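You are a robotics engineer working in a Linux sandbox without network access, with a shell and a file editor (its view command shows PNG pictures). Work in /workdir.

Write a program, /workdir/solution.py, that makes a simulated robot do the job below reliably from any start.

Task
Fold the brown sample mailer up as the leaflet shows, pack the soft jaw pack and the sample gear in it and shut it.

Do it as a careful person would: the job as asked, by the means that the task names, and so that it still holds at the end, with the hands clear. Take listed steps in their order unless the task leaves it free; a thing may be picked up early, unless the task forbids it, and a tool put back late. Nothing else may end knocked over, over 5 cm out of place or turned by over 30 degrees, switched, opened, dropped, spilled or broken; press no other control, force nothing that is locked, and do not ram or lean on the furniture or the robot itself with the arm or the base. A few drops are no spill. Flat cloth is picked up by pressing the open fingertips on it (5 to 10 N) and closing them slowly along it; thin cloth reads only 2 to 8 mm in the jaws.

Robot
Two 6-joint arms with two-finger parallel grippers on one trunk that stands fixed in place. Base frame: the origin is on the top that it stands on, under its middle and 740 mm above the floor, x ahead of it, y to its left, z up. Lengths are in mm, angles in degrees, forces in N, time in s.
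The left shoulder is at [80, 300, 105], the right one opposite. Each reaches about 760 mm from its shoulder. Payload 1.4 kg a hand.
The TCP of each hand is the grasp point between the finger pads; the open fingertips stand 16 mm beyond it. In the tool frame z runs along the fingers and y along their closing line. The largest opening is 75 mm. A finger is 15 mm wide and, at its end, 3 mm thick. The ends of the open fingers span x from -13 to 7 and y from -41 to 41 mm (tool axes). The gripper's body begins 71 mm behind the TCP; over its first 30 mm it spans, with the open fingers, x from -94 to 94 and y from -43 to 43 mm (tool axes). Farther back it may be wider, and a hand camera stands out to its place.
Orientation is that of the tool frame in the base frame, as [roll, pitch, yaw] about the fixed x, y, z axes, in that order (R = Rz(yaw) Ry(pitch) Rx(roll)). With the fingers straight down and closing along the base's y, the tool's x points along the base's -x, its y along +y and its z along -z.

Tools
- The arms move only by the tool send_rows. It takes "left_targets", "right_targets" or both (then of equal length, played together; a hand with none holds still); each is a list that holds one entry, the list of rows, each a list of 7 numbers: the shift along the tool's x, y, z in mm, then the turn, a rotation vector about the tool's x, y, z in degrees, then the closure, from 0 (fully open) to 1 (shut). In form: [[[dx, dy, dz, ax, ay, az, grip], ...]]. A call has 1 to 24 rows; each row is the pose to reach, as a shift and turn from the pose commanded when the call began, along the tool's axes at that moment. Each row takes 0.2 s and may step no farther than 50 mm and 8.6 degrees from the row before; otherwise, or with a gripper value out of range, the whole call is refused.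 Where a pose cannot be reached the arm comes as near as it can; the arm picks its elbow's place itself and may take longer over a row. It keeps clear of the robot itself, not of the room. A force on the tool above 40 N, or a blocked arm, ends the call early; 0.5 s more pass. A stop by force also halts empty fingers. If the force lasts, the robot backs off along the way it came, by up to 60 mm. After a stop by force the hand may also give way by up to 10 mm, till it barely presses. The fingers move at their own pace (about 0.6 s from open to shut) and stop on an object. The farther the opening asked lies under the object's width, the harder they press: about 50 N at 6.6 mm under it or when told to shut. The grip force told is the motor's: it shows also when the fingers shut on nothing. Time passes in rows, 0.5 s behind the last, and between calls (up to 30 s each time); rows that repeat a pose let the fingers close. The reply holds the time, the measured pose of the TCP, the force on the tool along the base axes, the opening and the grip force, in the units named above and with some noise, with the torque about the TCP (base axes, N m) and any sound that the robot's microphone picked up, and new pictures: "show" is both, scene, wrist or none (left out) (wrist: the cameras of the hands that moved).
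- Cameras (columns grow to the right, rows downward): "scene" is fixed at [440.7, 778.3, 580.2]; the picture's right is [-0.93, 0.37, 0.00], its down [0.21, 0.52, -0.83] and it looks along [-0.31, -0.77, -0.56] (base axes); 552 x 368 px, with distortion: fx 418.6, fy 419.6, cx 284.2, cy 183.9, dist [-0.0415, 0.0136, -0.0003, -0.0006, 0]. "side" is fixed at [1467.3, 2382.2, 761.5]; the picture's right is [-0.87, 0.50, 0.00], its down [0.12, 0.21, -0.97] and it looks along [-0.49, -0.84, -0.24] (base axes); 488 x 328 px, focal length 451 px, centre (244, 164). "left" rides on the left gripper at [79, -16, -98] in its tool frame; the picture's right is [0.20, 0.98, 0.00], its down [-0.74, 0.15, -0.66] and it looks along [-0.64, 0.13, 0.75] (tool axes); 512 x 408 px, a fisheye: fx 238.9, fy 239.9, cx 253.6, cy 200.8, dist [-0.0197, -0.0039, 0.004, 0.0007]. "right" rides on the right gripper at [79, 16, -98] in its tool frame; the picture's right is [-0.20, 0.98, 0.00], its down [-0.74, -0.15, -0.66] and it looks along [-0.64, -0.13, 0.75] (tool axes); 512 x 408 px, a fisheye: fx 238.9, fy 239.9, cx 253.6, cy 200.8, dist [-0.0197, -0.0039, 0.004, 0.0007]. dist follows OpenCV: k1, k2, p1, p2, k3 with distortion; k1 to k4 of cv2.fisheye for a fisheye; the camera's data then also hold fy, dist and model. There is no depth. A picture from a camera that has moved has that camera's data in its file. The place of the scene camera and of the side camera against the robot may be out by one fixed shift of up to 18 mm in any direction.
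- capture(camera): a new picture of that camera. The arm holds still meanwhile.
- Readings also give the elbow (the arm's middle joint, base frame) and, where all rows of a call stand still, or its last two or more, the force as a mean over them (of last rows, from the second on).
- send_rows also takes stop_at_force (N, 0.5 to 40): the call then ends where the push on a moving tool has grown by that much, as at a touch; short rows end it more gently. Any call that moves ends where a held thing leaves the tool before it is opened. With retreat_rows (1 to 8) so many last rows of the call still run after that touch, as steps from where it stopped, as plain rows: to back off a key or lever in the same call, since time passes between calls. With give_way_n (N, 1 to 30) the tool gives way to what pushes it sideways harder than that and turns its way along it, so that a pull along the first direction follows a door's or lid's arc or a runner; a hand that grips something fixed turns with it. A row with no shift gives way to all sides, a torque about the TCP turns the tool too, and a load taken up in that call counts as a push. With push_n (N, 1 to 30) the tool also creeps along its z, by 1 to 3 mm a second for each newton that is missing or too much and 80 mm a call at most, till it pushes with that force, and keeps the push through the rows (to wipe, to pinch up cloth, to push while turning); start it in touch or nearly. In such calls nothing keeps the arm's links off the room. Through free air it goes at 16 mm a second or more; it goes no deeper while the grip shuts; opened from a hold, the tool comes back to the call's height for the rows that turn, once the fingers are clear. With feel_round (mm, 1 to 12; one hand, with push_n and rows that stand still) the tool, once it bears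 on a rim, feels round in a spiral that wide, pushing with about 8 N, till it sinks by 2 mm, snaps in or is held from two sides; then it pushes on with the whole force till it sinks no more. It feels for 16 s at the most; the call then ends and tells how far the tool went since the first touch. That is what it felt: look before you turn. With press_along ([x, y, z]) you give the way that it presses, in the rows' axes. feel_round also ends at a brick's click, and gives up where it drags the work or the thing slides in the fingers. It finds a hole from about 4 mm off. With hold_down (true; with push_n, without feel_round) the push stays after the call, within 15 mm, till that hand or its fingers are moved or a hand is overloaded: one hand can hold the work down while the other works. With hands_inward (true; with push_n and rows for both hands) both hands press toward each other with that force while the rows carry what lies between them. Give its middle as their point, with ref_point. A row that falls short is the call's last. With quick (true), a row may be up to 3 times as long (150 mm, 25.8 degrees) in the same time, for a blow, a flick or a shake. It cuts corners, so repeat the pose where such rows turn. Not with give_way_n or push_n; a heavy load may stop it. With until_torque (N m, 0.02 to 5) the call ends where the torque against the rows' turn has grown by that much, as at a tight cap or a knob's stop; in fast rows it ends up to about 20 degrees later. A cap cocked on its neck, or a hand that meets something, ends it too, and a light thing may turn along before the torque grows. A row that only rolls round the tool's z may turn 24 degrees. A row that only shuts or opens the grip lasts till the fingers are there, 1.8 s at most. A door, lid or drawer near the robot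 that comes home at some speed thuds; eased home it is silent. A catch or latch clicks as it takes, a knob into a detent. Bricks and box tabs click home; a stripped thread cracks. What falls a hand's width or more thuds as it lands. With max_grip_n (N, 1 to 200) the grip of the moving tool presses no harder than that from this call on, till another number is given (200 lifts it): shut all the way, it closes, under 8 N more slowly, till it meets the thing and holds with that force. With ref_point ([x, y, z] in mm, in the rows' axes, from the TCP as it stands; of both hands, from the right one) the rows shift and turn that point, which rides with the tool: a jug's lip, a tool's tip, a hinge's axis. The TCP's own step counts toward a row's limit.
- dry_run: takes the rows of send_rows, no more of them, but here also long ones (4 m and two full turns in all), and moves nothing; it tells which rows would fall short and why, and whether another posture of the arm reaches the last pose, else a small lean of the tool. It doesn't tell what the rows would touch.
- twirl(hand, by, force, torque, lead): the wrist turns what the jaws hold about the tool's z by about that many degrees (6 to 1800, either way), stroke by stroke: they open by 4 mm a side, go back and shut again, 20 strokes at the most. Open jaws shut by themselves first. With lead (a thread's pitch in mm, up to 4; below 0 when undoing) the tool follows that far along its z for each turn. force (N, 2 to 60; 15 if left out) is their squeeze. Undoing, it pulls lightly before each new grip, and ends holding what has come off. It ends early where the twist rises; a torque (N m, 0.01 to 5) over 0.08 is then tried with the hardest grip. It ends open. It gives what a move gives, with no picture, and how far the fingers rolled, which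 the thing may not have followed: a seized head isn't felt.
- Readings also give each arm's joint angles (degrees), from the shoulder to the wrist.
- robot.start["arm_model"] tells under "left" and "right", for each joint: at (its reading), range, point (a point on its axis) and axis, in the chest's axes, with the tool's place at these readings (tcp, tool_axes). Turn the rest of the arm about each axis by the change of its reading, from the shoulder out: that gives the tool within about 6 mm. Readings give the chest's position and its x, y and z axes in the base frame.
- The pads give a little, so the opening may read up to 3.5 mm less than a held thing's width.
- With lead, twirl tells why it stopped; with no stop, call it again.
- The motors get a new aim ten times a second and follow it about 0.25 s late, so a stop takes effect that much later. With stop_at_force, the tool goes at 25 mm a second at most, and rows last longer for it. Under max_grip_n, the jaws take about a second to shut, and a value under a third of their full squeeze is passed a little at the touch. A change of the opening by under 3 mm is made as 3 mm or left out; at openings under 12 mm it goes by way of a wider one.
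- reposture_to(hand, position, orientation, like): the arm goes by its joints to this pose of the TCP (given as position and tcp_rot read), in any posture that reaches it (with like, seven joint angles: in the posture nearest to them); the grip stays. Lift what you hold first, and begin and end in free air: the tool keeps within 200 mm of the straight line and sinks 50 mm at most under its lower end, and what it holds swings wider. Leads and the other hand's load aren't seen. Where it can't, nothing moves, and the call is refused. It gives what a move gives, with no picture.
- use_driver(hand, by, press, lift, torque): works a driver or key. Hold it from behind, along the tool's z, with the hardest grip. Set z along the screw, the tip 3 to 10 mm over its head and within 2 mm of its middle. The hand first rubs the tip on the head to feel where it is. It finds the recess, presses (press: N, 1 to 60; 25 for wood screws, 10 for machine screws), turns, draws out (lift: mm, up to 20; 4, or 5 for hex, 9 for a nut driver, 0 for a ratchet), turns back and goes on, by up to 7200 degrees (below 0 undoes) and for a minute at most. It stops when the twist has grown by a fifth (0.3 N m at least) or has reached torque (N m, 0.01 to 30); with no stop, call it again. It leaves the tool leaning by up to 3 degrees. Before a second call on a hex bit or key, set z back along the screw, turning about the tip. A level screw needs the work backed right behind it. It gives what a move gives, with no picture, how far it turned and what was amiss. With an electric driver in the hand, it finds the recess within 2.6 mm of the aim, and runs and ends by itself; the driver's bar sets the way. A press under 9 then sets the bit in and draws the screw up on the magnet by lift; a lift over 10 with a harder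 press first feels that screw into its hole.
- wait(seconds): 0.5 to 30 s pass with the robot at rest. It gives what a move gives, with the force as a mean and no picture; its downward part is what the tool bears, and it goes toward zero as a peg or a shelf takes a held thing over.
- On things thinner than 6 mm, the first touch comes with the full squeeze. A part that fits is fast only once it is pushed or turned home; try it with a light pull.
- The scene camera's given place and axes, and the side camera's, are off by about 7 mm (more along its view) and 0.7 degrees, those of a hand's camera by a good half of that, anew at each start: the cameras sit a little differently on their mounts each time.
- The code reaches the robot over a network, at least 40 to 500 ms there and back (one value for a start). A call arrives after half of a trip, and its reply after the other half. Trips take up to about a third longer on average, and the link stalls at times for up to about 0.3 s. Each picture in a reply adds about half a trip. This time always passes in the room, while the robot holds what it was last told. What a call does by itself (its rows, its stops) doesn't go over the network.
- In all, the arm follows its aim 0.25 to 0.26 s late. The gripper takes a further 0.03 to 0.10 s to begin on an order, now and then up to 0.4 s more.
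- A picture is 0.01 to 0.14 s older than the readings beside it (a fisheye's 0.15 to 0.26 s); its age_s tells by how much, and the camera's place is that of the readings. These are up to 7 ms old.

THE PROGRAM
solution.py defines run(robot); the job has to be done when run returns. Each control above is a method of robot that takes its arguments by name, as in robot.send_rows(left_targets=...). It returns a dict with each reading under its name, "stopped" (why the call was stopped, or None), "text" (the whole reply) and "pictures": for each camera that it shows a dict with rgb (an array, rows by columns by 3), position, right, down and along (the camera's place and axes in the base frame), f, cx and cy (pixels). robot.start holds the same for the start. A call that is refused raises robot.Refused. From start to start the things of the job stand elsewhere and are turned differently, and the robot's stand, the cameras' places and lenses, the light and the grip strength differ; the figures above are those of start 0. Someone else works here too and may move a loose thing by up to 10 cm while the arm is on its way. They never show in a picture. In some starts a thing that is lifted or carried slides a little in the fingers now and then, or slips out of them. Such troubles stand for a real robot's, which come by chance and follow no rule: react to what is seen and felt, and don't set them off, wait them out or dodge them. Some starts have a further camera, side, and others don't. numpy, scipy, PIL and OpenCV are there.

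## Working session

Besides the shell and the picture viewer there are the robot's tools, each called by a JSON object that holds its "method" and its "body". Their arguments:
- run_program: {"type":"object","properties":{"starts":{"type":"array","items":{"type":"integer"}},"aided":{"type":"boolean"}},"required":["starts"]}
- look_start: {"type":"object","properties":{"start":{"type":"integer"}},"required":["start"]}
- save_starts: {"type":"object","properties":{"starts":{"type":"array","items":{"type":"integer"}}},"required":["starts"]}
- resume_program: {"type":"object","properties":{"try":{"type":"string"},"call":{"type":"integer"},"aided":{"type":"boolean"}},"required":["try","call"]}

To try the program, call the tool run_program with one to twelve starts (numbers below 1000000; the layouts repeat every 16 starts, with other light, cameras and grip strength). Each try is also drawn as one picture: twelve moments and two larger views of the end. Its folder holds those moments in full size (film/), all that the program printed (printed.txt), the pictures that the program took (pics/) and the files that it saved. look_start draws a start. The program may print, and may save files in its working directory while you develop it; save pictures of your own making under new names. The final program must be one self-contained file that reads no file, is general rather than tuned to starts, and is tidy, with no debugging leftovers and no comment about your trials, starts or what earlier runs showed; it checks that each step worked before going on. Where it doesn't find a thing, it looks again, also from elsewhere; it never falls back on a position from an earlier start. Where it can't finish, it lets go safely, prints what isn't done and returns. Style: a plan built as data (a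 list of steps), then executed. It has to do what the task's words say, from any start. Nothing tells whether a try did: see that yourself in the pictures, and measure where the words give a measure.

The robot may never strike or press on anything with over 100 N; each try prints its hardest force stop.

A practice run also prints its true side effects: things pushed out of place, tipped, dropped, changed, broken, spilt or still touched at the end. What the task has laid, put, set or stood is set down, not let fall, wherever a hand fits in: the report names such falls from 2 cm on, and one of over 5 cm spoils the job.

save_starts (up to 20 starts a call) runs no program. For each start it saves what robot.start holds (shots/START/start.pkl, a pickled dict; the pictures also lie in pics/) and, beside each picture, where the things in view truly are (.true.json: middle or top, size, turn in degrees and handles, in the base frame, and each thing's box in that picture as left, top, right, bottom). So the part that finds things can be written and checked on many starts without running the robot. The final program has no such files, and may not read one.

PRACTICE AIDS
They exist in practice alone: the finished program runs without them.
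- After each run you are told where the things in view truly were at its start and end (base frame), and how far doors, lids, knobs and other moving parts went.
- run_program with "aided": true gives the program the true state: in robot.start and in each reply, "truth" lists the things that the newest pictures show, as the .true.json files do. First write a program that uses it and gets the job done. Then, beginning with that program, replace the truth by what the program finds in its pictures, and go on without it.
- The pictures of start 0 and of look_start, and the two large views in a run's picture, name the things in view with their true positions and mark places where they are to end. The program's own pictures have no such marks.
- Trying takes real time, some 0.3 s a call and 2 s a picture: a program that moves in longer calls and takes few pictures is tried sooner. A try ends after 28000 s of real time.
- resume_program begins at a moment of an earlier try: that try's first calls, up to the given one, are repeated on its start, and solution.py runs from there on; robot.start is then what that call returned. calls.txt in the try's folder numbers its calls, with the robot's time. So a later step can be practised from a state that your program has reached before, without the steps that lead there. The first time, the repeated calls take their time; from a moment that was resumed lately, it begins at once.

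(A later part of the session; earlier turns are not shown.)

```bash
cd /workdir; cat src/kin.py src/cam.py src/model.py
```

```text
import numpy as np
from scipy.spatial.transform import Rotation as Rot

SIDES = ("left", "right")
OTHER = {"left": "right", "right": "left"}
SIGN = {"left": 1.0, "right": -1.0}


def rot(axis, deg):
    axis = np.asarray(axis, float)
    return Rot.from_rotvec(axis / np.linalg.norm(axis) * np.radians(deg)).as_matrix()


def pose(R=np.eye(3), p=(0, 0, 0)):
    T = np.eye(4)
    T[:3, :3], T[:3, 3] = R, p
    return T


def rpy(R):
    return Rot.from_matrix(R[:3, :3]).as_euler("xyz", degrees=True)


def from_rpy(p, angles):
    return pose(Rot.from_euler("xyz", angles, degrees=True).as_matrix(), p)


X, Y, Z = np.eye(3)
LO = np.array([-148, -88, 2, -88, 2, -118.0])
HI = np.array([173, 118, 175, 88, 178, 118.0])


def fk(side, q, links=False):
    s = SIGN[side]
    T = pose(rot(Z, -s * q[0]), (60, 300 * s, 105)) @ pose(rot(Y, q[1]), (20, 0, 0))
    P = [T]
    T = T @ pose(rot(Y, q[2]), (0, 0, 264)); P.append(T)
    T = T @ pose(rot(Y, q[3]), (-60, 0, 245)); P.append(T)
    T = T @ pose(rot(X, -s * (q[4] - 90)), (0, 0, 74)); P.append(T)
    T = T @ pose(rot(Z, -s * q[5])); P.append(T)
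    T = T @ pose(p=(44, 0, 166.3))
    return (T, P) if links else T


def ik(side, T):
    s = SIGN[side]
    W = T[:3, 3] - T[:3, :3] @ (44, 0, 166.3) - (60, 300 * s, 105)
    yaw = np.degrees(np.arctan2(W[1], W[0]))
    R = rot(Z, -yaw) @ T[:3, :3]
    pitch = np.degrees(np.arctan2(R[0, 2], R[2, 2])) % 360
    swing = -np.degrees(np.arcsin(R[1, 2]))
    Q = (rot(Y, pitch) @ rot(X, swing)).T @ R
    roll = np.degrees(np.arctan2(Q[1, 0], Q[0, 0]))
    r = np.hypot(W[0], W[1]) - 20 - 74 * np.sin(np.radians(pitch))
    h = W[2] - 74 * np.cos(np.radians(pitch))
    a, b = 264.0, np.hypot(245, 60)
    c = (r * r + h * h - a * a - b * b) / (2 * a * b)
    if abs(c) > 1:
        return None
    bend = np.arccos(c)
    q2 = np.degrees(np.arctan2(r, h) - np.arctan2(b * np.sin(bend), a + b * np.cos(bend)))
    q3 = np.degrees(bend + np.arctan2(60, 245))
    return np.array([-s * yaw, q2, q3, pitch - q2 - q3, 90 - s * swing, -s * roll])


def jacobian(side, q, p=None):
    """Shift (mm) and turn (rad) of the point p (the TCP if None) per radian of each joint."""
    s = SIGN[side]
    T, P = fk(side, q, True)
    p = T[:3, 3] if p is None else p
    axes = [-s * Z, P[0][:3, 1], P[1][:3, 1], P[2][:3, 1], -s * P[3][:3, 0], -s * P[4][:3, 2]]
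    points = [np.array([60, 300 * s, 0])] + [F[:3, 3] for F in P]
    return np.array([np.r_[np.cross(a, p - o), a] for a, o in zip(axes, points)]).T
import cv2


class Cam:
    """A picture with its lens and its place (T: camera frame in the base frame)."""

    def __init__(self, pic):
        self.rgb = np.asarray(pic["rgb"])
        R = np.c_[pic["right"], pic["down"], pic["along"]]
        u, _, vt = np.linalg.svd(R)
        self.T = pose(u @ vt, pic["position"])
        self.f = np.array([pic["f"], pic.get("fy", pic["f"])], float)
        self.c = np.array([pic["cx"], pic["cy"]], float)
        self.k = np.zeros(5)
        k = np.asarray(pic.get("dist", []), float)
        self.k[:len(k)] = k
        self.fisheye = pic.get("model") == "fisheye"
        self.h, self.w = self.rgb.shape[:2]

    def pixel(self, P):
        """Pixels of points given in the camera's frame."""
        k = self.k
        if self.fisheye:
            r = np.maximum(np.hypot(P[..., 0], P[..., 1]), 1e-9)
            t = np.arctan2(r, P[..., 2])
            t2 = np.minimum(t * t, 2.5)
            xy = P[..., :2] * (t * (1 + t2 * (k[0] + t2 * (k[1] + t2 * (k[2] + t2 * k[3])))) / r)[..., None]
        else:
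            z = np.maximum(P[..., 2], 1e-3)
            x, y = P[..., 0] / z, P[..., 1] / z
            r2 = np.minimum(x * x + y * y, 2.0)
            g = 1 + r2 * (k[0] + r2 * (k[1] + r2 * k[4]))
            xy = np.stack([x * g + 2 * k[2] * x * y + k[3] * (r2 + 2 * x * x), y * g + k[2] * (r2 + 2 * y * y) + 2 * k[3] * x * y], -1)
        return xy * self.f + self.c

    def project(self, P, T=None):
        T = self.T if T is None else T
        return self.pixel((np.asarray(P, float) - T[:3, 3]) @ T[:3, :3])

    def ray(self, uv):
        """Unit rays in the camera's frame."""
        want = (np.asarray(uv, float) - self.c) / self.f
        xy = want.copy()
        for _ in range(8):
            if self.fisheye:
                t = np.maximum(np.linalg.norm(xy, axis=-1, keepdims=True), 1e-9)
                P = np.concatenate([xy * np.sin(t) / t, np.cos(t)], -1)
            else:
                P = np.concatenate([xy, np.ones_like(xy[..., :1])], -1)
            xy = xy + want - (self.pixel(P) - self.c) / self.f
        return P / np.linalg.norm(P, axis=-1, keepdims=True)

    def on_level(self, uv, z, T=None):
        T = self.T if T is None else T
        d = self.ray(uv) @ T[:3, :3].T
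        return T[:3, 3] + d * ((z - T[2, 3]) / d[..., 2:])
CARD = 3.0


def build_panels():
    """name: (parent, a point of the crease, the way out from it, outline on the flat blank)."""
    def whole(half):
        return half + [(x, -y) for x, y in reversed(half)]

    panels = {
        "base": (None, (0, 0), (1, 0), [(57, -98.3), (57, 98.3), (-57, 98.3), (-57, -98.3)]),
        "front": ("base", (57, 0), (1, 0), whole([(57, 95), (118, 95)])),
        "back": ("base", (-57, 0), (-1, 0), whole([(-57, 95), (-118.5, 95)])),
        "lid": ("back", (-118.5, 0), (-1, 0), whole([(-118.5, 87), (-228, 87)])),
        "tuck": ("lid", (-228, 0), (-1, 0), whole([(-228, 82.7), (-261.7, 82.5), (-271.5, 79.8), (-280.2, 70.9), (-283, 61)])),
    }
    ear = [(60.4, 95), (60.8, 145.8), (62, 147.7), (99.9, 147.7), (114.1, 122.7), (115.8, 95)]
    wing = [(-120.9, 87), (-123.6, 101), (-133.6, 115.1), (-150.9, 129.4), (-167.1, 139.2), (-203.1, 139.2), (-221.8, 87)]
    for side, s in SIGN.items():
        def put(name, parent, y, outline):
            panels[f"{side} {name}"] = (parent, (0, s * y), (0, s), [(a, s * b) for a, b in outline])

        put("outer", "base", 98.3, [(57.6, 98.3), (58, 159.5), (-58, 159.5), (-57.6, 98.3)])
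        put("top", f"{side} outer", 159.5, [(54, 159.5), (54, 166.3), (-54, 166.3), (-54, 159.5)])
        put("inner", f"{side} top", 166.3, [(54, 166.3), (51.1, 225.7), (-51.1, 225.7), (-54, 166.3)])
        put("front ear", "front", 95, ear)
        put("back ear", "back", 95, [(-a, b) for a, b in ear])
        put("wing", "lid", 87, wing)
    return {k: (p, np.array([*h, CARD / 2]), np.array([*u, 0.0]), np.array(o, float)) for k, (p, h, u, o) in panels.items()}


PANELS = build_panels()
NAMES = list(PANELS)


def folded(angles):
    """For each panel, what takes its points on the flat blank to their place in the mailer's frame."""
    out = {}
    for name, (parent, hinge, way, _) in PANELS.items():
        if parent is None:
            out[name] = np.eye(4)
        elif not angles.get(name):
            out[name] = out[parent]
        else:
            R = rot(np.cross(way, Z), angles[name])
            out[name] = out[parent] @ pose(R, hinge - R @ hinge)
    return out


def depth_inside(outline, xy):
    """How far points lie inside a convex outline (below 0 outside)."""
    d = np.roll(outline, -1, 0) - outline
    n = np.c_[-d[:, 1], d[:, 0]] / np.linalg.norm(d, axis=1)[:, None]
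    n *= np.sign(((outline.mean(0) - outline) * n).sum(1))[:, None]
    return (xy @ n.T - (outline * n).sum(1)).min(-1)


def build_edges(step=3.0):
    """Points on the cut edges of the blank: panel number, place, outward normal."""
    rows = []

    def add(i, a, b, inner):
        length = np.linalg.norm(b - a)
        n = np.array([b[1] - a[1], a[0] - b[0]]) / length
        n *= np.sign((a - inner) @ n)
        for t in np.arange(2.0, length - 1.5, step):
            rows.append((i, *(a + (b - a) * t / length), *n))

    for i, (name, (parent, _, _, outline)) in enumerate(PANELS.items()):
        for a, b in zip(outline, outline[1:]) if parent else ():
            add(i, a, b, outline.mean(0))
    for sx in (1, -1):
        for sy in (1, -1):
            slot = np.array([(18, 89.6), (18, 94.3), (42, 94.3), (42, 89.6), (18, 89.6)]) * (sx, sy)
            for a, b in zip(slot, slot[1:]):
                add(0, a, b, a + b - slot[:4].mean(0))
    rows = np.array(rows)
    index, xy, normal = rows[:, 0].astype(int), rows[:, 1:3], rows[:, 3:]
    joined = np.any([depth_inside(p[3], xy + 0.8 * normal) > 0 for p in PANELS.values()], 0) & (index > 0)
    notch = (xy[:, 0] > 110) & (abs(xy[:, 1]) < 12)
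    tab = (abs(xy[:, 1]) > 225) & (abs(abs(xy[:, 0]) - 30) < 12)
    keep = ~(joined | notch | tab)
    return index[keep], xy[keep], normal[keep]


EDGE_PANEL, EDGE_XY, EDGE_NORMAL = build_edges()
```

```bash
cd /workdir; cat src/track.py src/belief.py
```

```text
from scipy.ndimage import map_coordinates
from scipy.optimize import least_squares


def moved(T, p):
    return np.asarray(p, float) @ T[:3, :3].T + T[:3, 3]


def nudge(T, x):
    """T shifted by x[:3] (mm) and turned by x[3:] (degrees) in its own axes."""
    return T @ pose(Rot.from_rotvec(np.radians(x[3:6])).as_matrix(), x[:3])


def difference(A, B):
    """The nudge that takes A to B."""
    D = np.linalg.inv(A) @ B
    return np.r_[D[:3, 3], np.degrees(Rot.from_matrix(D[:3, :3]).as_rotvec())]


def sample(image, uv, outside=0.0):
    return map_coordinates(image, [uv[..., 1], uv[..., 0]], order=1, cval=outside)


class View(Cam):
    """A picture made ready for finding the card's edges in it."""

    def __init__(self, pic):
        super().__init__(pic)
        rgb = cv2.GaussianBlur(self.rgb.astype(np.float32), (0, 0), 0.6)
        value = rgb.max(2)
        rgb *= 210 / np.percentile(value, 90)
        self.brown = rgb[..., 0] - 0.5 * rgb[..., 1]
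        dark = (rgb.max(2) < 88).astype(np.uint8)
        dark = cv2.morphologyEx(dark, cv2.MORPH_OPEN, np.ones((5, 5), np.uint8))
        self.blind = cv2.dilate(dark, np.ones((7, 7), np.uint8)).astype(np.float32)


def edge_points(frames, eye, pick=slice(None), faces=None):
    """The cut edges of the folded card on the faces that the eye sees: places, outward normals, faces."""
    F = np.array([frames[n] for n in NAMES])[EDGE_PANEL[pick]]
    if faces is None:
        faces = np.where(((eye - F[:, :3, 3]) * F[:, :3, 2]).sum(1) > CARD / 2, CARD, 0.0)
    P = np.einsum("nij,nj->ni", F[:, :3, :3], np.c_[EDGE_XY[pick], faces]) + F[:, :3, 3]
    return P, np.einsum("nij,nj->ni", F[:, :3, :2], EDGE_NORMAL[pick]), faces


def hits(frames, eye, P):
    """Where the rays from the eye through P meet each panel, as a share of the way to P, and how deep in it."""
    share, depth = [], []
    for name in NAMES:
        back = np.linalg.inv(frames[name])
        e, p = moved(back, eye), moved(back, P)
        t = (e[2] - CARD / 2) / np.where(abs(e[2] - p[:, 2]) < 1e-6, 1e-6, e[2] - p[:, 2])
        share.append(t)
        depth.append(np.where(t > 0, depth_inside(PANELS[name][3], e[:2] + t[:, None] * (p[:, :2] - e[:2])), -99))
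    return np.array(share), np.array(depth)


def match_edges(view, T, angles, reach):
    """Seeks each visible edge across its course; T is the camera in the mailer's frame."""
    frames, eye = folded(angles), T[:3, 3]
    P, N, faces = edge_points(frames, eye)
    normals = np.array([frames[n][:3, 2] for n in NAMES])[EDGE_PANEL]
    uv = view.project(P, T)
    along = view.project(P + np.cross(N, normals), T) - uv
    n = np.c_[along[:, 1], -along[:, 0]] / np.maximum(np.linalg.norm(along, axis=1), 1e-6)[:, None]
    out = ((view.project(P + N, T) - uv) * n).sum(1)
    n *= np.sign(out)[:, None]
    share, depth = hits(frames, eye, P)
    other = np.arange(len(NAMES))[:, None] != EDGE_PANEL
    far = np.linalg.norm(P - eye, axis=1)
    hidden = (other & (depth > -1) & ((1 - share) * far > 5)).any(0)
    backed = (other & (depth > 1) & (share > 0.99)).any(0)
    seen = ~hidden & (abs(out) > 0.12) & (sample(view.blind, uv, 1.0) < 0.01)
    steps = np.arange(-reach - 2, reach + 2.01, 0.5)
    line = uv[:, None] + n[:, None] * steps[:, None]
    profile = sample(view.brown, line)
    slope = profile[:, :-4] - profile[:, 4:]
    slope = np.where(backed[:, None], 2.5 * abs(slope), slope)
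    slope[sample(view.blind, line, 1.0)[:, 2:-2] > 0.01] = 0
    j = (np.minimum(slope, 30 + 0.3 * slope) * (1 - 0.3 * (steps[2:-2] / reach) ** 2))[:, 1:-1].argmax(1) + 1
    a, b, c = (slope[np.arange(len(j)), j + k] for k in (-1, 0, 1))
    offset = steps[2:-2][j] + 0.5 * np.clip(0.5 * (a - c) / np.minimum(a - 2 * b + c, -1e-6), -1, 1)
    found = seen & (b > 18) & (a > 0) & (c > 0)
    return dict(seen=seen, found=found, at=uv + n * offset[:, None], normal=n, offset=offset, faces=faces, backed=backed)


def fit_card(view, state, cov, reaches):
    """Fits what state(x) gives, the camera in the mailer's frame and the folds, to the picture's edges."""
    x, prior = np.zeros(len(cov)), np.linalg.inv(cov)
    for reach in reaches:
        m = match_edges(view, *state(x), reach)
        ok = m["found"]

        def miss(x):
            T, angles = state(x)
            P = edge_points(folded(angles), None, ok, m["faces"][ok])[0]
            return ((view.project(P, T) - m["at"][ok]) * m["normal"][ok]).sum(1)

        soft, r = reach / 5, miss(x)
        J = np.array([(miss(x + 0.01 * e) - r) / 0.01 for e in np.eye(len(x))]).T
        for _ in range(5):
            w = 1 / (1 + (r / soft) ** 2) / (3 * soft) ** 2
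            H = J.T @ (J * w[:, None]) + prior
            x = x - np.linalg.solve(H, J.T @ (w * r) + prior @ x)
            r = miss(x)
    m = match_edges(view, *state(x), 2.5)
    good = m["found"] & (abs(m["offset"]) < 1.2)
    return dict(x=x, cov=np.linalg.inv(H), good=good, seen=m["seen"], score=good.sum() / max(m["seen"].sum(), 1), match=m)


def find_fingertips(view, mount, width):
    """Pixels of the two open fingertips; mount is the camera in the tool's frame."""
    grey = view.rgb.astype(np.float32).max(2)
    found = []
    for s in (1, -1):
        tip, root = view.project([(6, s * (width / 2 + 1.2), 15.5), (6, s * (width / 2 + 3), 0)], mount)
        way = (tip - root) / np.linalg.norm(tip - root)
        grid = np.stack(np.meshgrid(np.arange(-32, 32, 0.25), np.arange(-45, 28, 0.25)), -1)
        uv = tip + grid[..., :1] * (way[1], -way[0]) + grid[..., 1:] * way
        patch = sample(grey, uv)
        level = (np.percentile(patch[:40], 12) + np.median(patch[-120:])) / 2
        count, labels, stats, _ = cv2.connectedComponentsWithStats((patch < level).astype(np.uint8))
        if count < 2:
            return None
        finger = labels == 1 + stats[1:, cv2.CC_STAT_AREA].argmax()
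        last = np.nonzero(finger.any(1))[0].max()
        if not finger[0].any() or not 40 < last < len(patch) - 8:
            return None
        middle = int(round(np.nonzero(finger[last - 10:last + 1])[1].mean()))
        found.append(uv[last, middle])
    return np.array(found)
FOLDS = NAMES[1:]
TIP = pose(p=(1.5, 0, 16))
inv = np.linalg.inv


def slopes(f, x, h=0.01):
    y = f(x)
    return np.array([(f(x + h * e) - y) / h for e in np.eye(len(x))]).T


class Belief:
    """A Kalman filter over each arm's hidden errors, the mailer's place and the angles of its folds."""

    JOINTS = {"left": slice(0, 6), "right": slice(18, 24)}
    STAND = {"left": slice(6, 12), "right": slice(24, 30)}
    MOUNT = {"left": slice(12, 18), "right": slice(30, 36)}
    PLACE, ANGLES = slice(36, 39), slice(39, None)

    def __init__(self, mounts):
        arm = [1, 0.5, 0.7, 2.5, 1.5, 1.7, 3, 3, 2, 0.2, 0.4, 0.5, 4, 4, 6, 0.4, 0.4, 0.4]
        self.P = np.diag(np.r_[arm, arm, 10, 10, 3, np.full(len(FOLDS), 0.2)] ** 2)
        self.x = np.zeros(len(self.P))
        for s in SIDES:
            self.x[self.STAND[s]] = (0, 0, -1.5, 0, -0.7, 0)
        self.mounts = mounts

    def mailer(self, x=None):
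        place = (self.x if x is None else x)[self.PLACE]
        return pose(rot(Z, place[2]), (place[0], place[1], 0))

    def angles(self):
        return dict(zip(FOLDS, self.x[self.ANGLES]))

    def tool(self, s, q, x=None):
        """Where the tool truly is when the joints read q."""
        x = self.x if x is None else x
        return nudge(np.eye(4), x[self.STAND[s]]) @ fk(s, q + x[self.JOINTS[s]])

    def joints(self, s, T):
        """What the joints read when the tool truly is at T."""
        q = ik(s, inv(nudge(np.eye(4), self.x[self.STAND[s]])) @ T)
        return None if q is None else q - self.x[self.JOINTS[s]]

    def mount(self, s, x=None):
        return nudge(self.mounts[s], (self.x if x is None else x)[self.MOUNT[s]])

    def eye(self, s, q, x=None):
        """The hand's camera in the mailer's frame."""
        return inv(self.mailer(x)) @ self.tool(s, q, x) @ self.mount(s, x)

    def measure(self, f, value, doubt):
        H = slopes(f, self.x)
        K = self.P @ H.T @ inv(H @ self.P @ H.T + np.diag(np.full(len(H), doubt) ** 2))
        self.x = self.x + K @ (value - f(self.x))
        self.P = self.P - K @ H @ self.P

    def see_fingertips(self, s, view, pixels, width):
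        tips = [(6, k * (width / 2 + 1.2), 15.5) for k in (1, -1)]
        self.measure(lambda x: view.project(tips, self.mount(s, x)).ravel(), pixels.ravel(), 0.4)

    def shake(self, mm, deg):
        """The mailer may have slid."""
        self.P[self.PLACE, self.PLACE] += np.diag([mm, mm, deg]) ** 2

    def expect(self, name, angle, doubt):
        i = self.ANGLES.start + FOLDS.index(name)
        self.x[i], self.P[i], self.P[:, i] = angle, 0, 0
        self.P[i, i] = doubt ** 2

    def fit(self, s, q, view):
        """Fits a picture of the mailer; accept() takes the result in."""
        T, angles = self.eye(s, q), self.x[self.ANGLES]
        H = slopes(lambda x: np.r_[difference(T, self.eye(s, q, x)), x[self.ANGLES]], self.x)
        S = H @ self.P @ H.T + np.diag(np.r_[[0.6] * 3, [0.25] * 3, [0.3] * len(FOLDS)] ** 2)
        spread = 1.5 * np.sqrt(np.trace(S[:3, :3])) + 4 * np.sqrt(np.trace(S[3:6, 3:6]))
        reaches = [r for r in (20, 12) if r < 2.5 * spread] + [7, 4, 2.5]

        def state(d):
            return nudge(T, d), dict(zip(FOLDS, angles + d[6:]))

        fit = fit_card(view, state, S, reaches)
        K = self.P @ H.T @ inv(S)
        return dict(fit, state=state(fit["x"]), mean=self.x + K @ fit["x"], spread=self.P - K @ (S - fit["cov"]) @ K.T)

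    def accept(self, fit):
        self.x, self.P = fit["mean"], fit["spread"]
```

```bash
cd /workdir; cat src/rig.py src/touch.py src/dbg.py
```

```text
import re
from collections import namedtuple

STIFFNESS = np.array([80, 80, 80, 10, 10, 10.0])
LONGEST_LEAD = 92
FRICTION = np.array([0.2, 0.4, 0.4, 0.3, 0.3, 0.35])

# In the mailer's frame: the pose of the point between the fingertips, the opening, the force (N) and the torque (N m) to press with.
Aim = namedtuple("Aim", "T width load", defaults=[np.zeros((2, 3))])


class Trouble(Exception):
    pass


def between(A, B, t):
    turn = Rot.from_matrix(A[:3, :3].T @ B[:3, :3]).as_rotvec()
    return pose(A[:3, :3] @ Rot.from_rotvec(turn * t).as_matrix(), A[:3, 3] + (B[:3, 3] - A[:3, 3]) * t)


def apart(A, B):
    d = difference(A, B)
    return np.linalg.norm(d[:3]), np.linalg.norm(d[3:])


def hand(p, yaw, ahead=0.0, aside=0.0):
    """Fingertips at p, the camera looking along yaw; the fingers lean ahead, then to their left."""
    return pose(rot(Z, yaw) @ rot(X, aside) @ rot(Y, 180 - ahead), p)


def pressing(aim, force, at=None):
    """The aim with a further force, which acts at a point or else between the fingertips."""
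    lever = np.zeros(3) if at is None else np.asarray(at) - aim.T[:3, 3]
    return aim._replace(load=aim.load + [force, np.cross(lever, force) / 1000])


def shifted(aim, by):
    return aim._replace(T=pose(p=by) @ aim.T)


class Rig:
    """Moves the fingertips to true places in the mailer's frame, and keeps the belief up to date."""

    heard = ""

    def __init__(self, robot):
        self.robot, self.last = robot, dict(robot.start)
        self.belief = Belief({s: inv(self.reading(s)) @ Cam(robot.start["pictures"][s]).T for s in SIDES})
        self.width = {s: self.last[s + "_gripper_width"] for s in SIDES}
        self.sent, self.goal, self.load, self.drag = {}, {}, {}, {}
        for s in SIDES:
            self.reset(s)

    def call(self, name, **args):
        reply = getattr(self.robot, name)(**args)
        self.last.update(reply)
        self.heard += " ".join(line for line in reply["text"].split("\n") if line.startswith("heard"))
        return reply

    def reading(self, s):
        return from_rpy(self.last[s + "_position"], self.last[s + "_tcp_rot"])

    def joints(self, s):
        return ik(s, self.reading(s))

    def tips(self, s):
        """Where the point between the fingertips is now, in the mailer's frame."""
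        return inv(self.belief.mailer()) @ self.belief.tool(s, self.joints(s)) @ TIP

    def reset(self, s):
        """Makes the pose that the arm is in its commanded pose."""
        self.sent[s], self.goal[s] = self.reading(s), self.joints(s)
        self.load[s], self.drag[s] = np.zeros((2, 3)), np.zeros(6)
        self.call("reposture_to", hand=s, position=self.sent[s][:3, 3].tolist(), orientation=rpy(self.sent[s]).tolist())

    def solve(self, s, T):
        q = self.belief.joints(s, self.belief.mailer() @ T @ inv(TIP))
        if q is None or (q < LO).any() or (q > HI).any():
            raise Trouble(f"the {s} hand cannot reach {T[:3, 3].round()} {q}")
        return q

    def choose(self, ways):
        """The key of the way, given as aims for each hand, that keeps farthest from the joints' limits."""
        def margin(key):
            try:
                q = np.array([self.solve(s, aim.T) for s, aims in ways[key].items() for aim in aims])
            except Trouble:
                return -99
            return np.minimum(q - LO - (0, 50, 20, 0, 15, 0), HI - q - (0, 0, 20, 0, 15, 0)).min()

        return max(ways, key=margin)

    def aim(self, s):
        M = self.belief.mailer()
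        return Aim(inv(M) @ self.belief.tool(s, self.goal[s]) @ TIP, self.width[s], self.load[s] @ M[:3, :3])

    def move(self, paths, mm=25, deg=6, by_joints=False, **options):
        """Plays a list of aims for each hand, in step with each other, at so many mm and degrees a row."""
        rows = {s: [] for s in paths}
        here = {s: self.aim(s) for s in paths}
        for k in range(max(len(p) for p in paths.values())):
            there = {s: p[min(k, len(p) - 1)] for s, p in paths.items()}
            spans = np.array([apart(here[s].T, there[s].T) for s in paths]) / (mm, deg)
            pushes = [np.linalg.norm(here[s].load - there[s].load) / 5 for s in paths]
            count = int(np.ceil(max(spans.max() * (1.3 if by_joints else 1), *pushes, 0.5)))
            for s in paths:
                a, b = here[s], there[s]
                qa, qb = self.solve(s, a.T), self.solve(s, b.T)
                for t in np.arange(1, count + 1) / count:
                    q = qa + (qb - qa) * t if by_joints else self.solve(s, between(a.T, b.T, t))
                    load = (a.load + (b.load - a.load) * t) @ self.belief.mailer()[:3, :3].T
                    rows[s].append((self.command(s, q, load), b.width))
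            here = there
        return self.send(rows, **options)

    def command(self, s, q, load):
        """The pose to command so that the soft joints come to q while the fingertips press with that load."""
        self.drag[s] = np.clip(self.drag[s] + (q - self.goal[s]) / 0.5, -1, 1)
        self.goal[s], self.load[s] = q, load
        J = jacobian(s, q, (fk(s, q) @ TIP)[:3, 3])
        lead = J.T @ np.r_[load[0] / 1000, load[1]] / STIFFNESS
        lead /= max(1, np.linalg.norm(J[:3] @ lead) / LONGEST_LEAD)
        return fk(s, np.clip(q + np.degrees(lead) + FRICTION * self.drag[s], LO + 0.5, HI - 0.5))

    def send(self, rows, **options):
        steps, before = {s: [] for s in rows}, dict(self.sent)
        for k in range(len(next(iter(rows.values())))):
            count = int(np.ceil(max(max(np.divide(apart(before[s], rows[s][k][0]), (140, 25) if options.get("quick") else (48, 8.4))) for s in rows) + 1e-6))
            for s in rows:
                T, width = rows[s][k]
                steps[s] += [(between(before[s], T, t), width) for t in np.arange(1, count + 1) / count]
                before[s] = T
        for k in range(0, len(next(iter(steps.values()))), 24):
            targets = {}
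            for s, part in steps.items():
                part = part[k:k + 24]
                targets[s + "_targets"] = [[[*difference(self.sent[s], T).tolist(), float(np.clip(1 - w / 75, 0, 1))] for T, w in part]]
                self.sent[s], self.width[s] = part[-1]
            reply = self.call("send_rows", **targets, **options)
            slipped = re.match(r"stopped in row (\d+).*left the tool", reply["stopped"] or "")
            if slipped:
                left = {s: part[k + int(slipped[1]) - 1:] for s, part in steps.items()}
                left = {s: left.get(s) or [(self.sent[s], self.width[s])] * len(next(iter(left.values()))) for s in SIDES}
                self.sent = {s: self.reading(s) for s in SIDES}
                return self.send(left)
            if reply["stopped"] or "out of reach" in reply["text"]:
                for s in SIDES:
                    self.reset(s)
                raise Trouble(reply["stopped"] or [line for line in reply["text"].split("\n") if "out of reach" in line][0])

    def grip(self, s, width, rows=2, **options):
        self.send({s: [(self.sent[s], width)] * rows}, **options)

    def picture(self, s):
        return View(self.call("capture", camera=s)["pictures"][s])

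    def look(self, s, fingertips=False):
        view, width = self.picture(s), self.last[s + "_gripper_width"]
        if fingertips:
            pixels = find_fingertips(view, self.belief.mount(s), width)
            if pixels is not None:
                self.belief.see_fingertips(s, view, pixels, width)
        fit = self.belief.fit(s, self.joints(s), view)
        if fit["score"] > 0.4:
            self.belief.accept(fit)
        return fit
CREASE = 1.05e-3 * np.pi / 180
RISE = np.arange(0, 52, 2.0)
FINGER = np.array([(x, y, -h) for h in RISE for x in np.linspace(-5.5 - np.interp(h, [0, 16, 36, 56], [0, 13, 31, 58]), 5.5, 8)
                   for y in (0, np.interp(h, [0, 16, 36, 56], [2.5, 6, 12, 21]))])


def mirrored(aim, g):
    """The aim for the mailer's left side (g = 1), or its mirror image for the right side (g = -1)."""
    S = np.diag([1, g, 1, 1.0])
    return Aim(S @ aim.T @ S, aim.width, aim.load * [(1, g, 1), (g, 1, g)])


def crease_torque(name, angle, rest=0.0):
    """What it takes (N m) to hold a crease at an angle; it yields, but springs back in part."""
    outline = PANELS[name][3]
    return CREASE * np.linalg.norm(outline[0] - outline[-1]) * min(angle - rest, 0.42 * (angle - rest) + 7)


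def fold_force(frames, p, torques):
    """The least force at p that gives these torques about the creases."""
    levers = []
    for name in torques:
        _, hinge, way, _ = PANELS[name]
        levers.append(np.cross(frames[name][:3, :3] @ np.cross(way, Z), p - moved(frames[name], hinge)) / 1000)
    J = np.array(levers)
    return np.linalg.solve(J.T @ J + 0.006 ** 2 * np.eye(3), J.T @ list(torques.values()))


def touch(angles, name, point, turn, width=0.0, lead=1, rests=None, gap=0.0):
    """The aim at which a finger bears on the outer face of a flap near a point of it, and holds it at these angles."""
    frames = folded(angles)
    T = hand(moved(frames[name], (*point, 0)), *turn)
    fingers = [FINGER * (1, lead, 1)] + [FINGER * (1, -lead, 1)] * (width == 0)
    P = moved(inv(frames[name]) @ T, np.vstack(fingers))
    P = P[depth_inside(PANELS[name][3], P[:, :2]) > -0.5]
    deepest = P[P[:, 2].argmax()]
    T = pose(p=-frames[name][:3, 2] * (deepest[2] + gap)) @ T @ pose(p=(0, -lead * width / 2, 0))
    if rests is None:
        return Aim(T, width)
    at = moved(frames[name], (*deepest[:2], 0))
    return pressing(Aim(T, width), fold_force(frames, at, {n: crease_torque(n, angles[n], rests[n]) for n in rests}), at)
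import pickle, copy, os
np.set_printoptions(precision=1, suppress=True, linewidth=200)
LOG = []
MARKS = {}
TRUE = {}
SWAP = {"left": "right", "right": "left"}


def my_name(n):
    n = n.replace("brown sample mailer", "").strip()
    if not n: return "M"
    w = [SWAP.get(x, x) for x in n.split() if x != "wall"]
    if "wing" in w: w = [x for x in w if x != "lid"]
    if "tuck" in w: w = ["tuck"]
    return " ".join(w)


def short(n):
    return n if " " not in n else "".join(w[0] for w in n.split())


class Probe(Rig):
    tag = ""

    def call(self, name, **args):
        reply = Rig.call(self, name, **args)
        self.n = getattr(self, "n", 0) + 1
        self.truth(reply)
        for l in reply["text"].split("\n"):
            if any(w in l for w in ("sound", "click", "thud", "stopped", "microphone", "heard")): print(self.n, "!", l[:110])
        LOG.append(dict(n=self.n, tag=self.tag, name=name, d={k: v for k, v in reply.items() if k != "arm_model"}, x=self.belief.x.copy(),
                        P=self.belief.P.copy() if reply.get("pictures") else None, sent=dict(self.sent), goal=dict(self.goal), width=dict(self.width), load=dict(self.load), drag=dict(self.drag), mounts=self.belief.mounts))
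        return reply

    def truth(self, reply):
        t = reply.get("truth") or []
        if isinstance(t, dict): t = t.get("things", t)
        if reply.get("pictures"):
            self.fresh = {my_name(x["name"]): x for x in t}
            TRUE.update(self.fresh)

    def folds(self, least=1.5):
        F = getattr(self, "fresh", {}); told = self.__dict__.setdefault("told", {})
        m = F.get("M"); o = []
        if m:
            v = (*map(int, m["centre"][:2]), int((m["yaw"] - 90) % 360), m["tilt"])
            if told.get("M") != v: o.append(f"M{v}")
            told["M"] = v
        for n in FOLDS:
            if n in F and abs(F[n]["now"] - told.get(n, 0)) >= least:
                told[n] = F[n]["now"]; o.append(f"{short(n)}={told[n]:.0f}")
        return " ".join(o)

    def cheat(self):
        for n in FOLDS:
            if n in self.fresh: self.belief.expect(n, self.fresh[n]["now"], 0.7)

    def relook(self, s):
        """takes the place from the truth roughly, then looks"""
        self.picture(s); self.cheat(); m = self.fresh["M"]; old = self.belief.x[Belief.PLACE].copy()
        self.belief.x[Belief.PLACE] = (*m["centre"][:2], old[2] + (m["yaw"] - 90 - old[2] + 90) % 180 - 90); self.belief.shake(2, 1)
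        f = self.look(s); self.say(f"expected {old} seen {self.belief.x[Belief.PLACE]} score {f['score']:.2f}")

    def say(self, tag, s=None):
        o = f"{self.n} {tag}: "
        if s:
            T = self.tips(s); A = self.aim(s).T
            v = lambda a: ",".join(f"{x:.0f}" for x in a)
            o += f"{s[0]}({v(T[:3, 3])}) e({v(T[:3, 3] - A[:3, 3])}) w{self.last[s + '_gripper_width']}/{self.last[s + '_grasp_force']:.0f} F({v(np.array(self.last[s + '_contact_force']) @ self.belief.mailer()[:3, :3])}) "
        snd = [l for l in self.last["text"].split("\n") if "sound" in l or "click" in l]
        print(o + self.folds())

    def save(self):
        pickle.dump(LOG, open("log.pkl", "wb"))
        pickle.dump(MARKS, open("marks.pkl", "wb"))

    def mark(self, name):
        state = {k: v for k, v in self.__dict__.items() if k not in ("robot", "belief", "last")}
        MARKS[name] = copy.deepcopy((state, self.belief.__dict__, {k: v for k, v in self.last.items() if k != "pictures"}))
        print("mark", name, self.n)

    @classmethod
    def resume(cls, robot, run, name):
        import glob
        state, belief, last = pickle.load(open(glob.glob(f"/workdir/runs/{run}*/marks.pkl")[0], "rb"))[name]
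        r = cls.__new__(cls)
        r.__dict__.update(state); r.robot, r.last = robot, last
        r.belief = Belief.__new__(Belief); r.belief.__dict__.update(belief)
        return r

    @classmethod
    def resume_at(cls, robot, run, n):
        import glob
        L = [l for l in pickle.load(open(glob.glob(f"/workdir/runs/{run}*/log.pkl")[0], "rb")) if l["n"] <= n]
        r = cls.__new__(cls); r.robot, r.last, r.n = robot, {}, n
        for l in L: r.last.update(l["d"])
        l = L[-1]; r.belief = Belief(l["mounts"]); r.belief.x = l["x"]; r.belief.P = [l["P"] for l in L if l["P"] is not None][-1]
        r.sent, r.goal = l["sent"], l["goal"]
        r.width = l.get("width") or {s: 0 for s in SIDES}
        r.load = l.get("load") or {s: np.zeros((2, 3)) for s in SIDES}; r.drag = l.get("drag") or {s: np.zeros(6) for s in SIDES}
        return r

    def begin(self):
        self.truth(self.robot.start)
        m = TRUE["M"]
        self.belief.x[Belief.PLACE] = (*m["centre"][:2], m["yaw"] - 90)

    def calibrate(self):
        for k, (x, y, z, yaw, ahead, aside) in enumerate([(30, 170, 90, 80, 15, 0), (80, 150, 70, 115, 20, 15), (-10, 160, 70, 55, 10, -20), (60, 150, 60, 90, 25, 0)]):
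            M = self.belief.mailer()
            self.move({s: [Aim(inv(M) @ hand((255 + x, 0.6 * M[1, 3] + g * y, z), -g * yaw, ahead, g * aside), 75)] for s, g in SIGN.items()}, mm=40, deg=8, by_joints=True)
            for s in SIDES:
                f = self.look(s, k in (0, 3))
                if k == 3: print("cal", s, round(f["score"], 2), f["x"][:6])
```

```bash
cd /workdir; cat src/ops.py; cat src/e17.py
```

```text
def place_at(x, y, yaw):
    return pose(rot(Z, yaw), (x, y, 0))


def raised(aim, z):
    return shifted(aim, (0, 0, z))


def backed(aim, by):
    """The aim drawn back along the fingers."""
    return Aim(aim.T @ pose(p=(0, 0, -by)), aim.width)


def spoke(deg):
    return np.array([np.cos(np.radians(deg)), 0, np.sin(np.radians(deg))])


def park(rig, *sides):
    rig.move({s: [Aim(inv(rig.belief.mailer()) @ hand((300, 310 * SIGN[s], 120), -30 * SIGN[s], 10), rig.width[s])] for s in sides}, 40, 8, by_joints=True)


def hold(rig, s, aim, force=16):
    rig.move({s: [raised(aim, 25)]}, 35, 8, by_joints=True)
    rig.move({s: [raised(aim, 4), aim, pressing(aim, (0, 0, -force))]}, mm=10)


def let_go(rig, s, z=50):
    aim = Aim(rig.aim(s).T, rig.width[s])
    rig.move({s: [aim, raised(aim, 6), raised(aim, z)]})


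def carry(rig, stops, sides=SIDES):
    """Takes the standing front wall between the fingers and slides the mailer through these places."""
    M, rest = rig.belief.mailer(), rig.belief.angles()["front"]

    def grasp(g, y, wall=90, width=0):
        return mirrored(Aim(hand((57, y, 1.5) + 36 * spoke(wall), 90, 8, 90 - wall), width), g)

    def path(*grip):
        return [Aim(inv(M) @ place_at(*p) @ grasp(*grip).T, 0) for p in stops]

    s, *grip = rig.choose({(s, g, y): {s: [grasp(g, y)] + path(g, y)} for s in sides for g in (1, -1) for y in (-35, 35)})
    print(s, grip)
    park(rig, OTHER[s])
    around = grasp(*grip, rest, 30)
    rig.move({s: [backed(around, 60)]}, 35, 8, by_joints=True)
    rig.move({s: [around]}, max_grip_n=15)
    rig.move({s: [grasp(*grip, rest)] * 4 + [grasp(*grip)]})
    rig.say("gripped", s)
    rig.move({s: path(*grip)}, 20, 6)
    rig.belief.x[Belief.PLACE] = stops[-1]
    rig.belief.shake(3, 2)
    rig.move({s: [grasp(*grip, 80)] + [grasp(*grip, 80, 30)] * 3 + [backed(grasp(*grip, 80, 30), 60)]})
    return s


Pinch = namedtuple("Pinch", "edge length way ahead", defaults=[0])


def pinch(P, angle, width, down=0, lift=0, inward=0, low=0, out=0):
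    """P.edge lies on a flap's edge, x outward. One fingertip is at that edge, the other in the flap's crease."""
    F = P.edge @ pose(p=(out - P.length, 0, CARD)) @ pose(rot(Y, np.degrees((CARD + low) / P.length) - angle))
    aim = pressing(Aim(F @ hand((P.length / 2, 0, P.ahead / 12), 90 * P.way, P.ahead), width), -down * Z, F[:3, 3])
    return pressing(aim, F[:3, 2] * lift - F[:3, 0] * inward, moved(F, X * P.length))


def pinch_up(rig, s, P, angle, spare=0):
    """Squeezes a flap between its edge and its crease, and holds it tilted up until it keeps a bend."""
    wide, shut = P.length + spare, P.length - 15
    rig.move({s: [raised(pinch(P, 12, wide), 35)]}, 35, 8, by_joints=True)
    rig.look(s)
    rig.move({s: [raised(pinch(P, 0, wide, out=5), 8)]}, mm=15, max_grip_n=11)
    rig.move({s: [pinch(P, 0, wide, low=1.5, out=5), pinch(P, 0, wide, 0, -2, 0, 1.5, 5), pinch(P, 0, wide, 0, -2, 1.2, 1.5, -6)]}, mm=4)
    P = P._replace(edge=P.edge @ pose(p=(inv(P.edge) @ rig.tips(s))[:3, 3] * (1, 1, 0) + X * wide / 2))
    rig.move({s: [pinch(P, 0, wide, 5, -2, 2, 1), pinch(P, 0, wide, 14, -2, 2, 0.5)] + [pinch(P, 0, shut, 14, -2, 2, 0.5)] * 4})
    o = f"pinch {rig.last[s + '_gripper_width']}/{rig.last[s + '_grasp_force']}"
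    rig.move({s: [pinch(P, a, shut, 14, a / 20, 2) for a in (angle / 2, angle)]}, 60, 5, max_grip_n=13)
    rig.call("wait", seconds=4)
    held = rig.last[s + "_gripper_width"] > shut + 4
    o += f" {rig.last[s + '_gripper_width']}/{rig.last[s + '_grasp_force']}"
    free = pinch(P, angle, 75)
    rig.move({s: [pinch(P, angle, shut, 8), pressing(free, -3 * Z), free, raised(free, 5), raised(pinch(P, angle - 10, 75), 45)]})
    rig.picture(s); rig.cheat(); rig.say(o)
    rig.belief.shake(3, 1)
    return held


def lift_front(rig):
    ways = {(s, y, way): Pinch(pose(p=(117.5, y, 0)), 60, way) for s in SIDES for y in (-70, -35, 35, 70) for way in (1, -1)}
    key = rig.choose({key: {key[0]: [pinch(P, angle, 60) for angle in (0, 38)]} for key, P in ways.items()})
    print(key)
    park(rig, OTHER[key[0]])
    any(pinch_up(rig, key[0], ways[key], 38, spare) for spare in (0, 1.5, -1, 0))
    return key[0]


def raise_front(rig, top=136):
    rest = rig.belief.angles()["front"]

    def push(g, angle, bearing=True):
        p = (57, -50, 1.5) + np.interp(angle, [60, 110], [60, 54]) * spoke(angle) + 1.5 * spoke(angle - 90)
        p[2] -= np.interp(angle, [60, 110], [10, -2])
        aim = Aim(hand(p, 90, np.interp(angle, [60, 130], [28, 20])) @ pose(p=(0, 37.5, 0)), 75)
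        force = (0.1 + (angle - rest) / 35) * spoke(angle + 90) - np.interp(angle, [20, 55], [4.5, 0]) * spoke(angle)
        return mirrored(pressing(aim, force * bearing, p), g)

    holder = Aim(hand((-45, 62, 3), -90, 30), 75)
    s = rig.choose({s: {s: [push(-SIGN[s], a) for a in (20, 90, top)], OTHER[s]: [mirrored(holder, -SIGN[s])]} for s in SIDES})
    g = -SIGN[s]
    print(s)
    park(rig, OTHER[s])
    rig.move({s: [shifted(push(g, rest - 3, False), (15, 0, 50))]}, 35, 8, by_joints=True)
    rig.look(s)
    hold(rig, OTHER[s], mirrored(holder, g), 18)
    rig.move({s: [shifted(push(g, rest - 3, False), (12, 0, 0))]}, mm=20)
    rig.move({s: [push(g, a) for a in (rest, *np.arange(rest, top, 10), top)]}, mm=10)
    rig.call("wait", seconds=5)
    rig.picture(s); rig.say("held", s)
    back = [push(g, a, False) for a in np.arange(top, 65, -12)]
    rig.move({s: back + [shifted(back[-1], (12, 0, 0)), shifted(back[-1], (12, 0, 45))]}, mm=20)
    let_go(rig, OTHER[s], 70)
    rig.belief.expect("front", 78, 5)
    rig.picture(s); rig.say("free"); rig.cheat()
    rig.belief.shake(3, 2)
    return s


def raise_back(rig, top=152, y=-55):
    def push(angle, bearing=True):
        lean = 90 - np.interp(angle, [47, 70, 90, 138], [14, 26, 38, 52])
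        aim = touch({"back": angle}, "back", (np.interp(angle, [47, 90], [-111, -106]), y), (-90, 0, lean), rests={"back": 0} if bearing else None)
        return pressing(aim, spoke(-66) * np.interp(angle, [130, top], [0, 25]) * bearing)

    def rod(x, z, slope):
        return Aim(hand((x, y, z), -90, 0, 90 - slope), 0)

    rig.move({"right": [rod(-300, 50, 45)]}, 35, 8, by_joints=True)
    rig.look("right")
    hold(rig, "left", Aim(hand((18, y, 3), -90, 0, -27), 0))
    rig.move({"right": [rod(-296, 8, 36), rod(-288, 3, 36), rod(-268, 3, 36)]}, 12)
    rig.move({"right": [rod(-258, 35, 25), rod(-238, 70, 16)]}, 12)
    rig.move({"right": [rod(-190, 70, 14), rod(-150, 58, 13), rod(-115, 46, 13)]}, 15)
    rig.picture("right"); rig.say("entered", "right")
    rig.move({"right": [push(a) for a in np.linspace(47, 90, 5)]}, mm=10)
    rig.picture("right"); rig.say("90", "right")
    rig.move({"right": [push(a) for a in (*np.linspace(90, 130, 5), top)]}, mm=10)
    rig.picture("right"); rig.say("squashed", "right")
    rig.call("wait", seconds=5)
    rig.picture("right"); rig.say("held", "right")
    back = [push(a, False) for a in np.linspace(top, 72, 6)]
    rig.move({"right": back + [shifted(back[-1], (-60, 0, 20)), rod(-220, 120, 60)]}, mm=20)
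    let_go(rig, "left", 70)
    rig.belief.expect("back", 85, 5)
    rig.picture("right"); rig.say("free"); rig.cheat()
    rig.belief.shake(3, 2)


def worker(g):
    """With the front wall towards the robot: the hand on the mailer's side g."""
    return "right" if g > 0 else "left"


def side_name(g):
    return "left" if g > 0 else "right"


EAR_TOP = 135


def ear_push(wall, upright, rest, angle, bearing=True, gap=0.0):
    start, end = {"front": ((88, 312, -5, -24), (78, 312, 41, -36)), "back": ((-92, 153, -9, 48), (-80, 153, 30, 28))}[wall]
    x, *turn = np.add(start, np.subtract(end, start) * max(angle, 0) / EAR_TOP)
    name, upright = f"left {wall} ear", upright + np.interp(angle, [0, 45, 90, EAR_TOP], [0, 7, 3, -4]) * bearing
    return touch({wall: upright, name: angle}, name, (x, 138), turn, rests={name: rest} if bearing else None, gap=gap)


def fold_ear(rig, g, wall):
    s, name, upright = worker(g), f"{side_name(g)} {wall} ear", rig.belief.angles()[wall]

    def push(*args):
        return mirrored(ear_push(wall, upright, rest, *args), g)

    rest = rig.belief.angles()[name]
    behind = push(rest, False, 13)
    rig.move({s: [raised(backed(behind, 30), 55)]}, 35, 8, by_joints=True)
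    rig.move({s: [behind]})
    rig.move({s: [push(a) for a in np.linspace(rest, EAR_TOP, 11)]}, mm=12)
    rig.call("wait", seconds=4)
    free = push(65, False, 6)
    rig.move({s: [push(110, False), push(85, False), free, raised(backed(free, 30), 45)]})
    rig.belief.expect(name, 80, 6)
    rig.picture(s); rig.say("free"); rig.cheat()


def hold_base(rig, g):
    """The hand that isn't on side g presses the base down."""
    holder = mirrored(Aim(hand((6, -29, 3), 90, 33, 5), 0), g)
    rig.move({worker(-g): [shifted(holder, (10, -50 * g, 110))]}, 35, 8, by_joints=True)
    rig.look(worker(-g))
    hold(rig, worker(-g), holder)


def release_base(rig, g):
    let_go(rig, worker(-g), 40)
    rig.move({worker(-g): [shifted(rig.aim(worker(-g)), (10, -50 * g, 70))]})


def fold_ears(rig, g):
    park(rig, worker(g))
    hold_base(rig, g)
    for wall in ("back", "front"):
        fold_ear(rig, g, wall)
    release_base(rig, g)


def lift_side(rig, g):
    s = worker(g)
    park(rig, OTHER[s])
    P = Pinch(pose(rot(Z, 90 * g), (36, 225.7 * g, 0)), 57, g, 10)
    any(pinch_up(rig, s, P, 33, spare) for spare in (0, 1.5, -1, 0))
    rig.belief.expect(side_name(g) + " inner", 14, 3)


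# The leading fingertip's y and z, the hand's lean, the opening, and the force along y and z.
ROLL = np.array([(242, 5, 52, 0, 0, 0), (210, 3, 52, 0, 0, 0), (190, 50, 55, 0, 0, 0.3), (150, 86, 55, 45, -0.2, 0), (112, 96, 55, 58, -0.4, -0.2),
                 (85, 95, 52, 60, -0.5, -0.4), (62, 86, 43, 60, -0.4, -0.9), (50, 55, 17, 56, -0.2, -1.5), (72, 30, 0, 30, -0.6, -1.5), (90, 26, 0, 10, -1, -1)])


def roll(u):
    y, z, lean, width, *force = (np.interp(u, range(len(ROLL)), column) for column in ROLL.T)
    T = pose(rot(X, -lean), (np.interp(u, [1, 4, 9], [15, 29, 18]), y, z)) @ hand((0, 0, 0), 180, np.interp(u, [1, 4, 9], [0, 12, 35])) @ pose(p=(0, -width / 2, 0))
    return pressing(Aim(T, width), (0, *force))


def hold_front(rig, g, lean=82):
    """The hand that isn't on side g takes the front wall and presses it down; gives the aims that set it upright."""
    s, rest = worker(-g), rig.belief.angles()["front"]

    def grasp(wall, width=0, down=0):
        aim = Aim(pose(rot(Y, 90 - wall), (57, -55, 1.5)) @ hand((0, 0, 34), 90, 35), width)
        return mirrored(pressing(aim, (0, 0, -down), (57, -45, 0)), g)

    rig.move({s: [backed(grasp(rest, 30), 60)]}, 35, 8, by_joints=True)
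    rig.look(s)
    rig.move({s: [grasp(rest, 30)]}, max_grip_n=40)
    rig.move({s: [grasp(rest)] * 4 + [grasp(lean), grasp(lean, 0, 12)]})
    rig.picture(s); rig.say("front held", s)
    return [grasp(91, 0, 12)]


def release(rig, s, width=30):
    aim = Aim(rig.aim(s).T, rig.width[s])
    free = aim._replace(width=width)
    rig.move({s: [aim, free, free, free, backed(free, 65)]})


def roll_side(rig, g, upright):
    s, last = worker(g), len(ROLL) - 1
    rig.move({s: [mirrored(raised(roll(0), 50), g)]}, 35, 8, by_joints=True, max_grip_n=15)
    rig.move({s: [mirrored(roll(0), g)]})
    for k in range(1, len(ROLL)):
        rig.move({s: [mirrored(roll(u), g) for u in np.linspace(k - 1, k, 5)[1:]]}, mm=12)
        if k == 5: rig.move({OTHER[s]: upright}, mm=6)
        if k > 2: rig.picture(s); rig.say(f"roll {k}", s)
    shut = Aim(mirrored(roll(last), g).T, 0)
    for _ in range(3):
        rig.heard = ""
        rig.move({s: [shut] * 5}, max_grip_n=50)
        rig.picture(s); rig.say("squeezed", s)
        rig.move({s: [shut] * 3 + [pressing(shifted(shut, (-4, 0, -6)), (0, 0, -9))] * 3}, max_grip_n=8)
        rig.picture(s); rig.say("pushed", s)
        if "click" in rig.heard:
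            break
    release(rig, s, 60)
    for part in ("outer", "top", "inner", "front ear", "back ear"):
        rig.belief.expect(f"{side_name(g)} {part}", 90, 2)
    top = mirrored(Aim(hand((5, 93.5, 65), 270, 25), 0), g)
    rig.move({s: [raised(top, 15)]}, 35, 8)
    rig.move({s: [top, pressing(top, (0, 0, -16))]}, mm=8)
    rig.picture(s); rig.say("pressed", s)
    let_go(rig, s)
    release(rig, worker(-g))
    rig.picture(s); rig.say("free"); rig.cheat()


def right_back(rig, g):
    """Takes the back ear on side g, and sets the back wall upright by it."""
    s, angles = worker(g), rig.belief.angles()
    rest, ear = angles["back"], angles[f"{side_name(g)} back ear"]

    def grasp(wall, width=0, down=0):
        T = pose(rot(Y, wall - 90), (-57, 95, 1.5)) @ pose(rot(Z, -ear)) @ hand((0, 30, 38), 270, 45)
        return mirrored(pressing(Aim(T, width), (0, 0, -down)), g)

    rig.move({s: [raised(grasp(rest, 30), 60)]}, 35, 8, by_joints=True)
    rig.look(s)
    rig.move({s: [grasp(rest, 30)]}, max_grip_n=30)
    rig.move({s: [grasp(rest)] * 4 + [grasp(rest / 2 + 45, 0, 2), grasp(92, 0, 6), grasp(92, 0, 6), grasp(93, 0, 1)]}, mm=6)
    rig.belief.expect("back", 89, 2)
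    rig.picture(s); rig.say("back held", s)
    release(rig, s)
    rig.picture(s); rig.say("free"); rig.cheat()
def run(robot):
    r = Probe.resume(robot, "049", "rolled")
    try:
        r.picture("left"); r.cheat()
        park(r, "left", "right")
        upright = hold_front(r, 1, 87)
        roll_side(r, 1, upright)
        r.mark("rolled2")
    finally:
        r.save()
```

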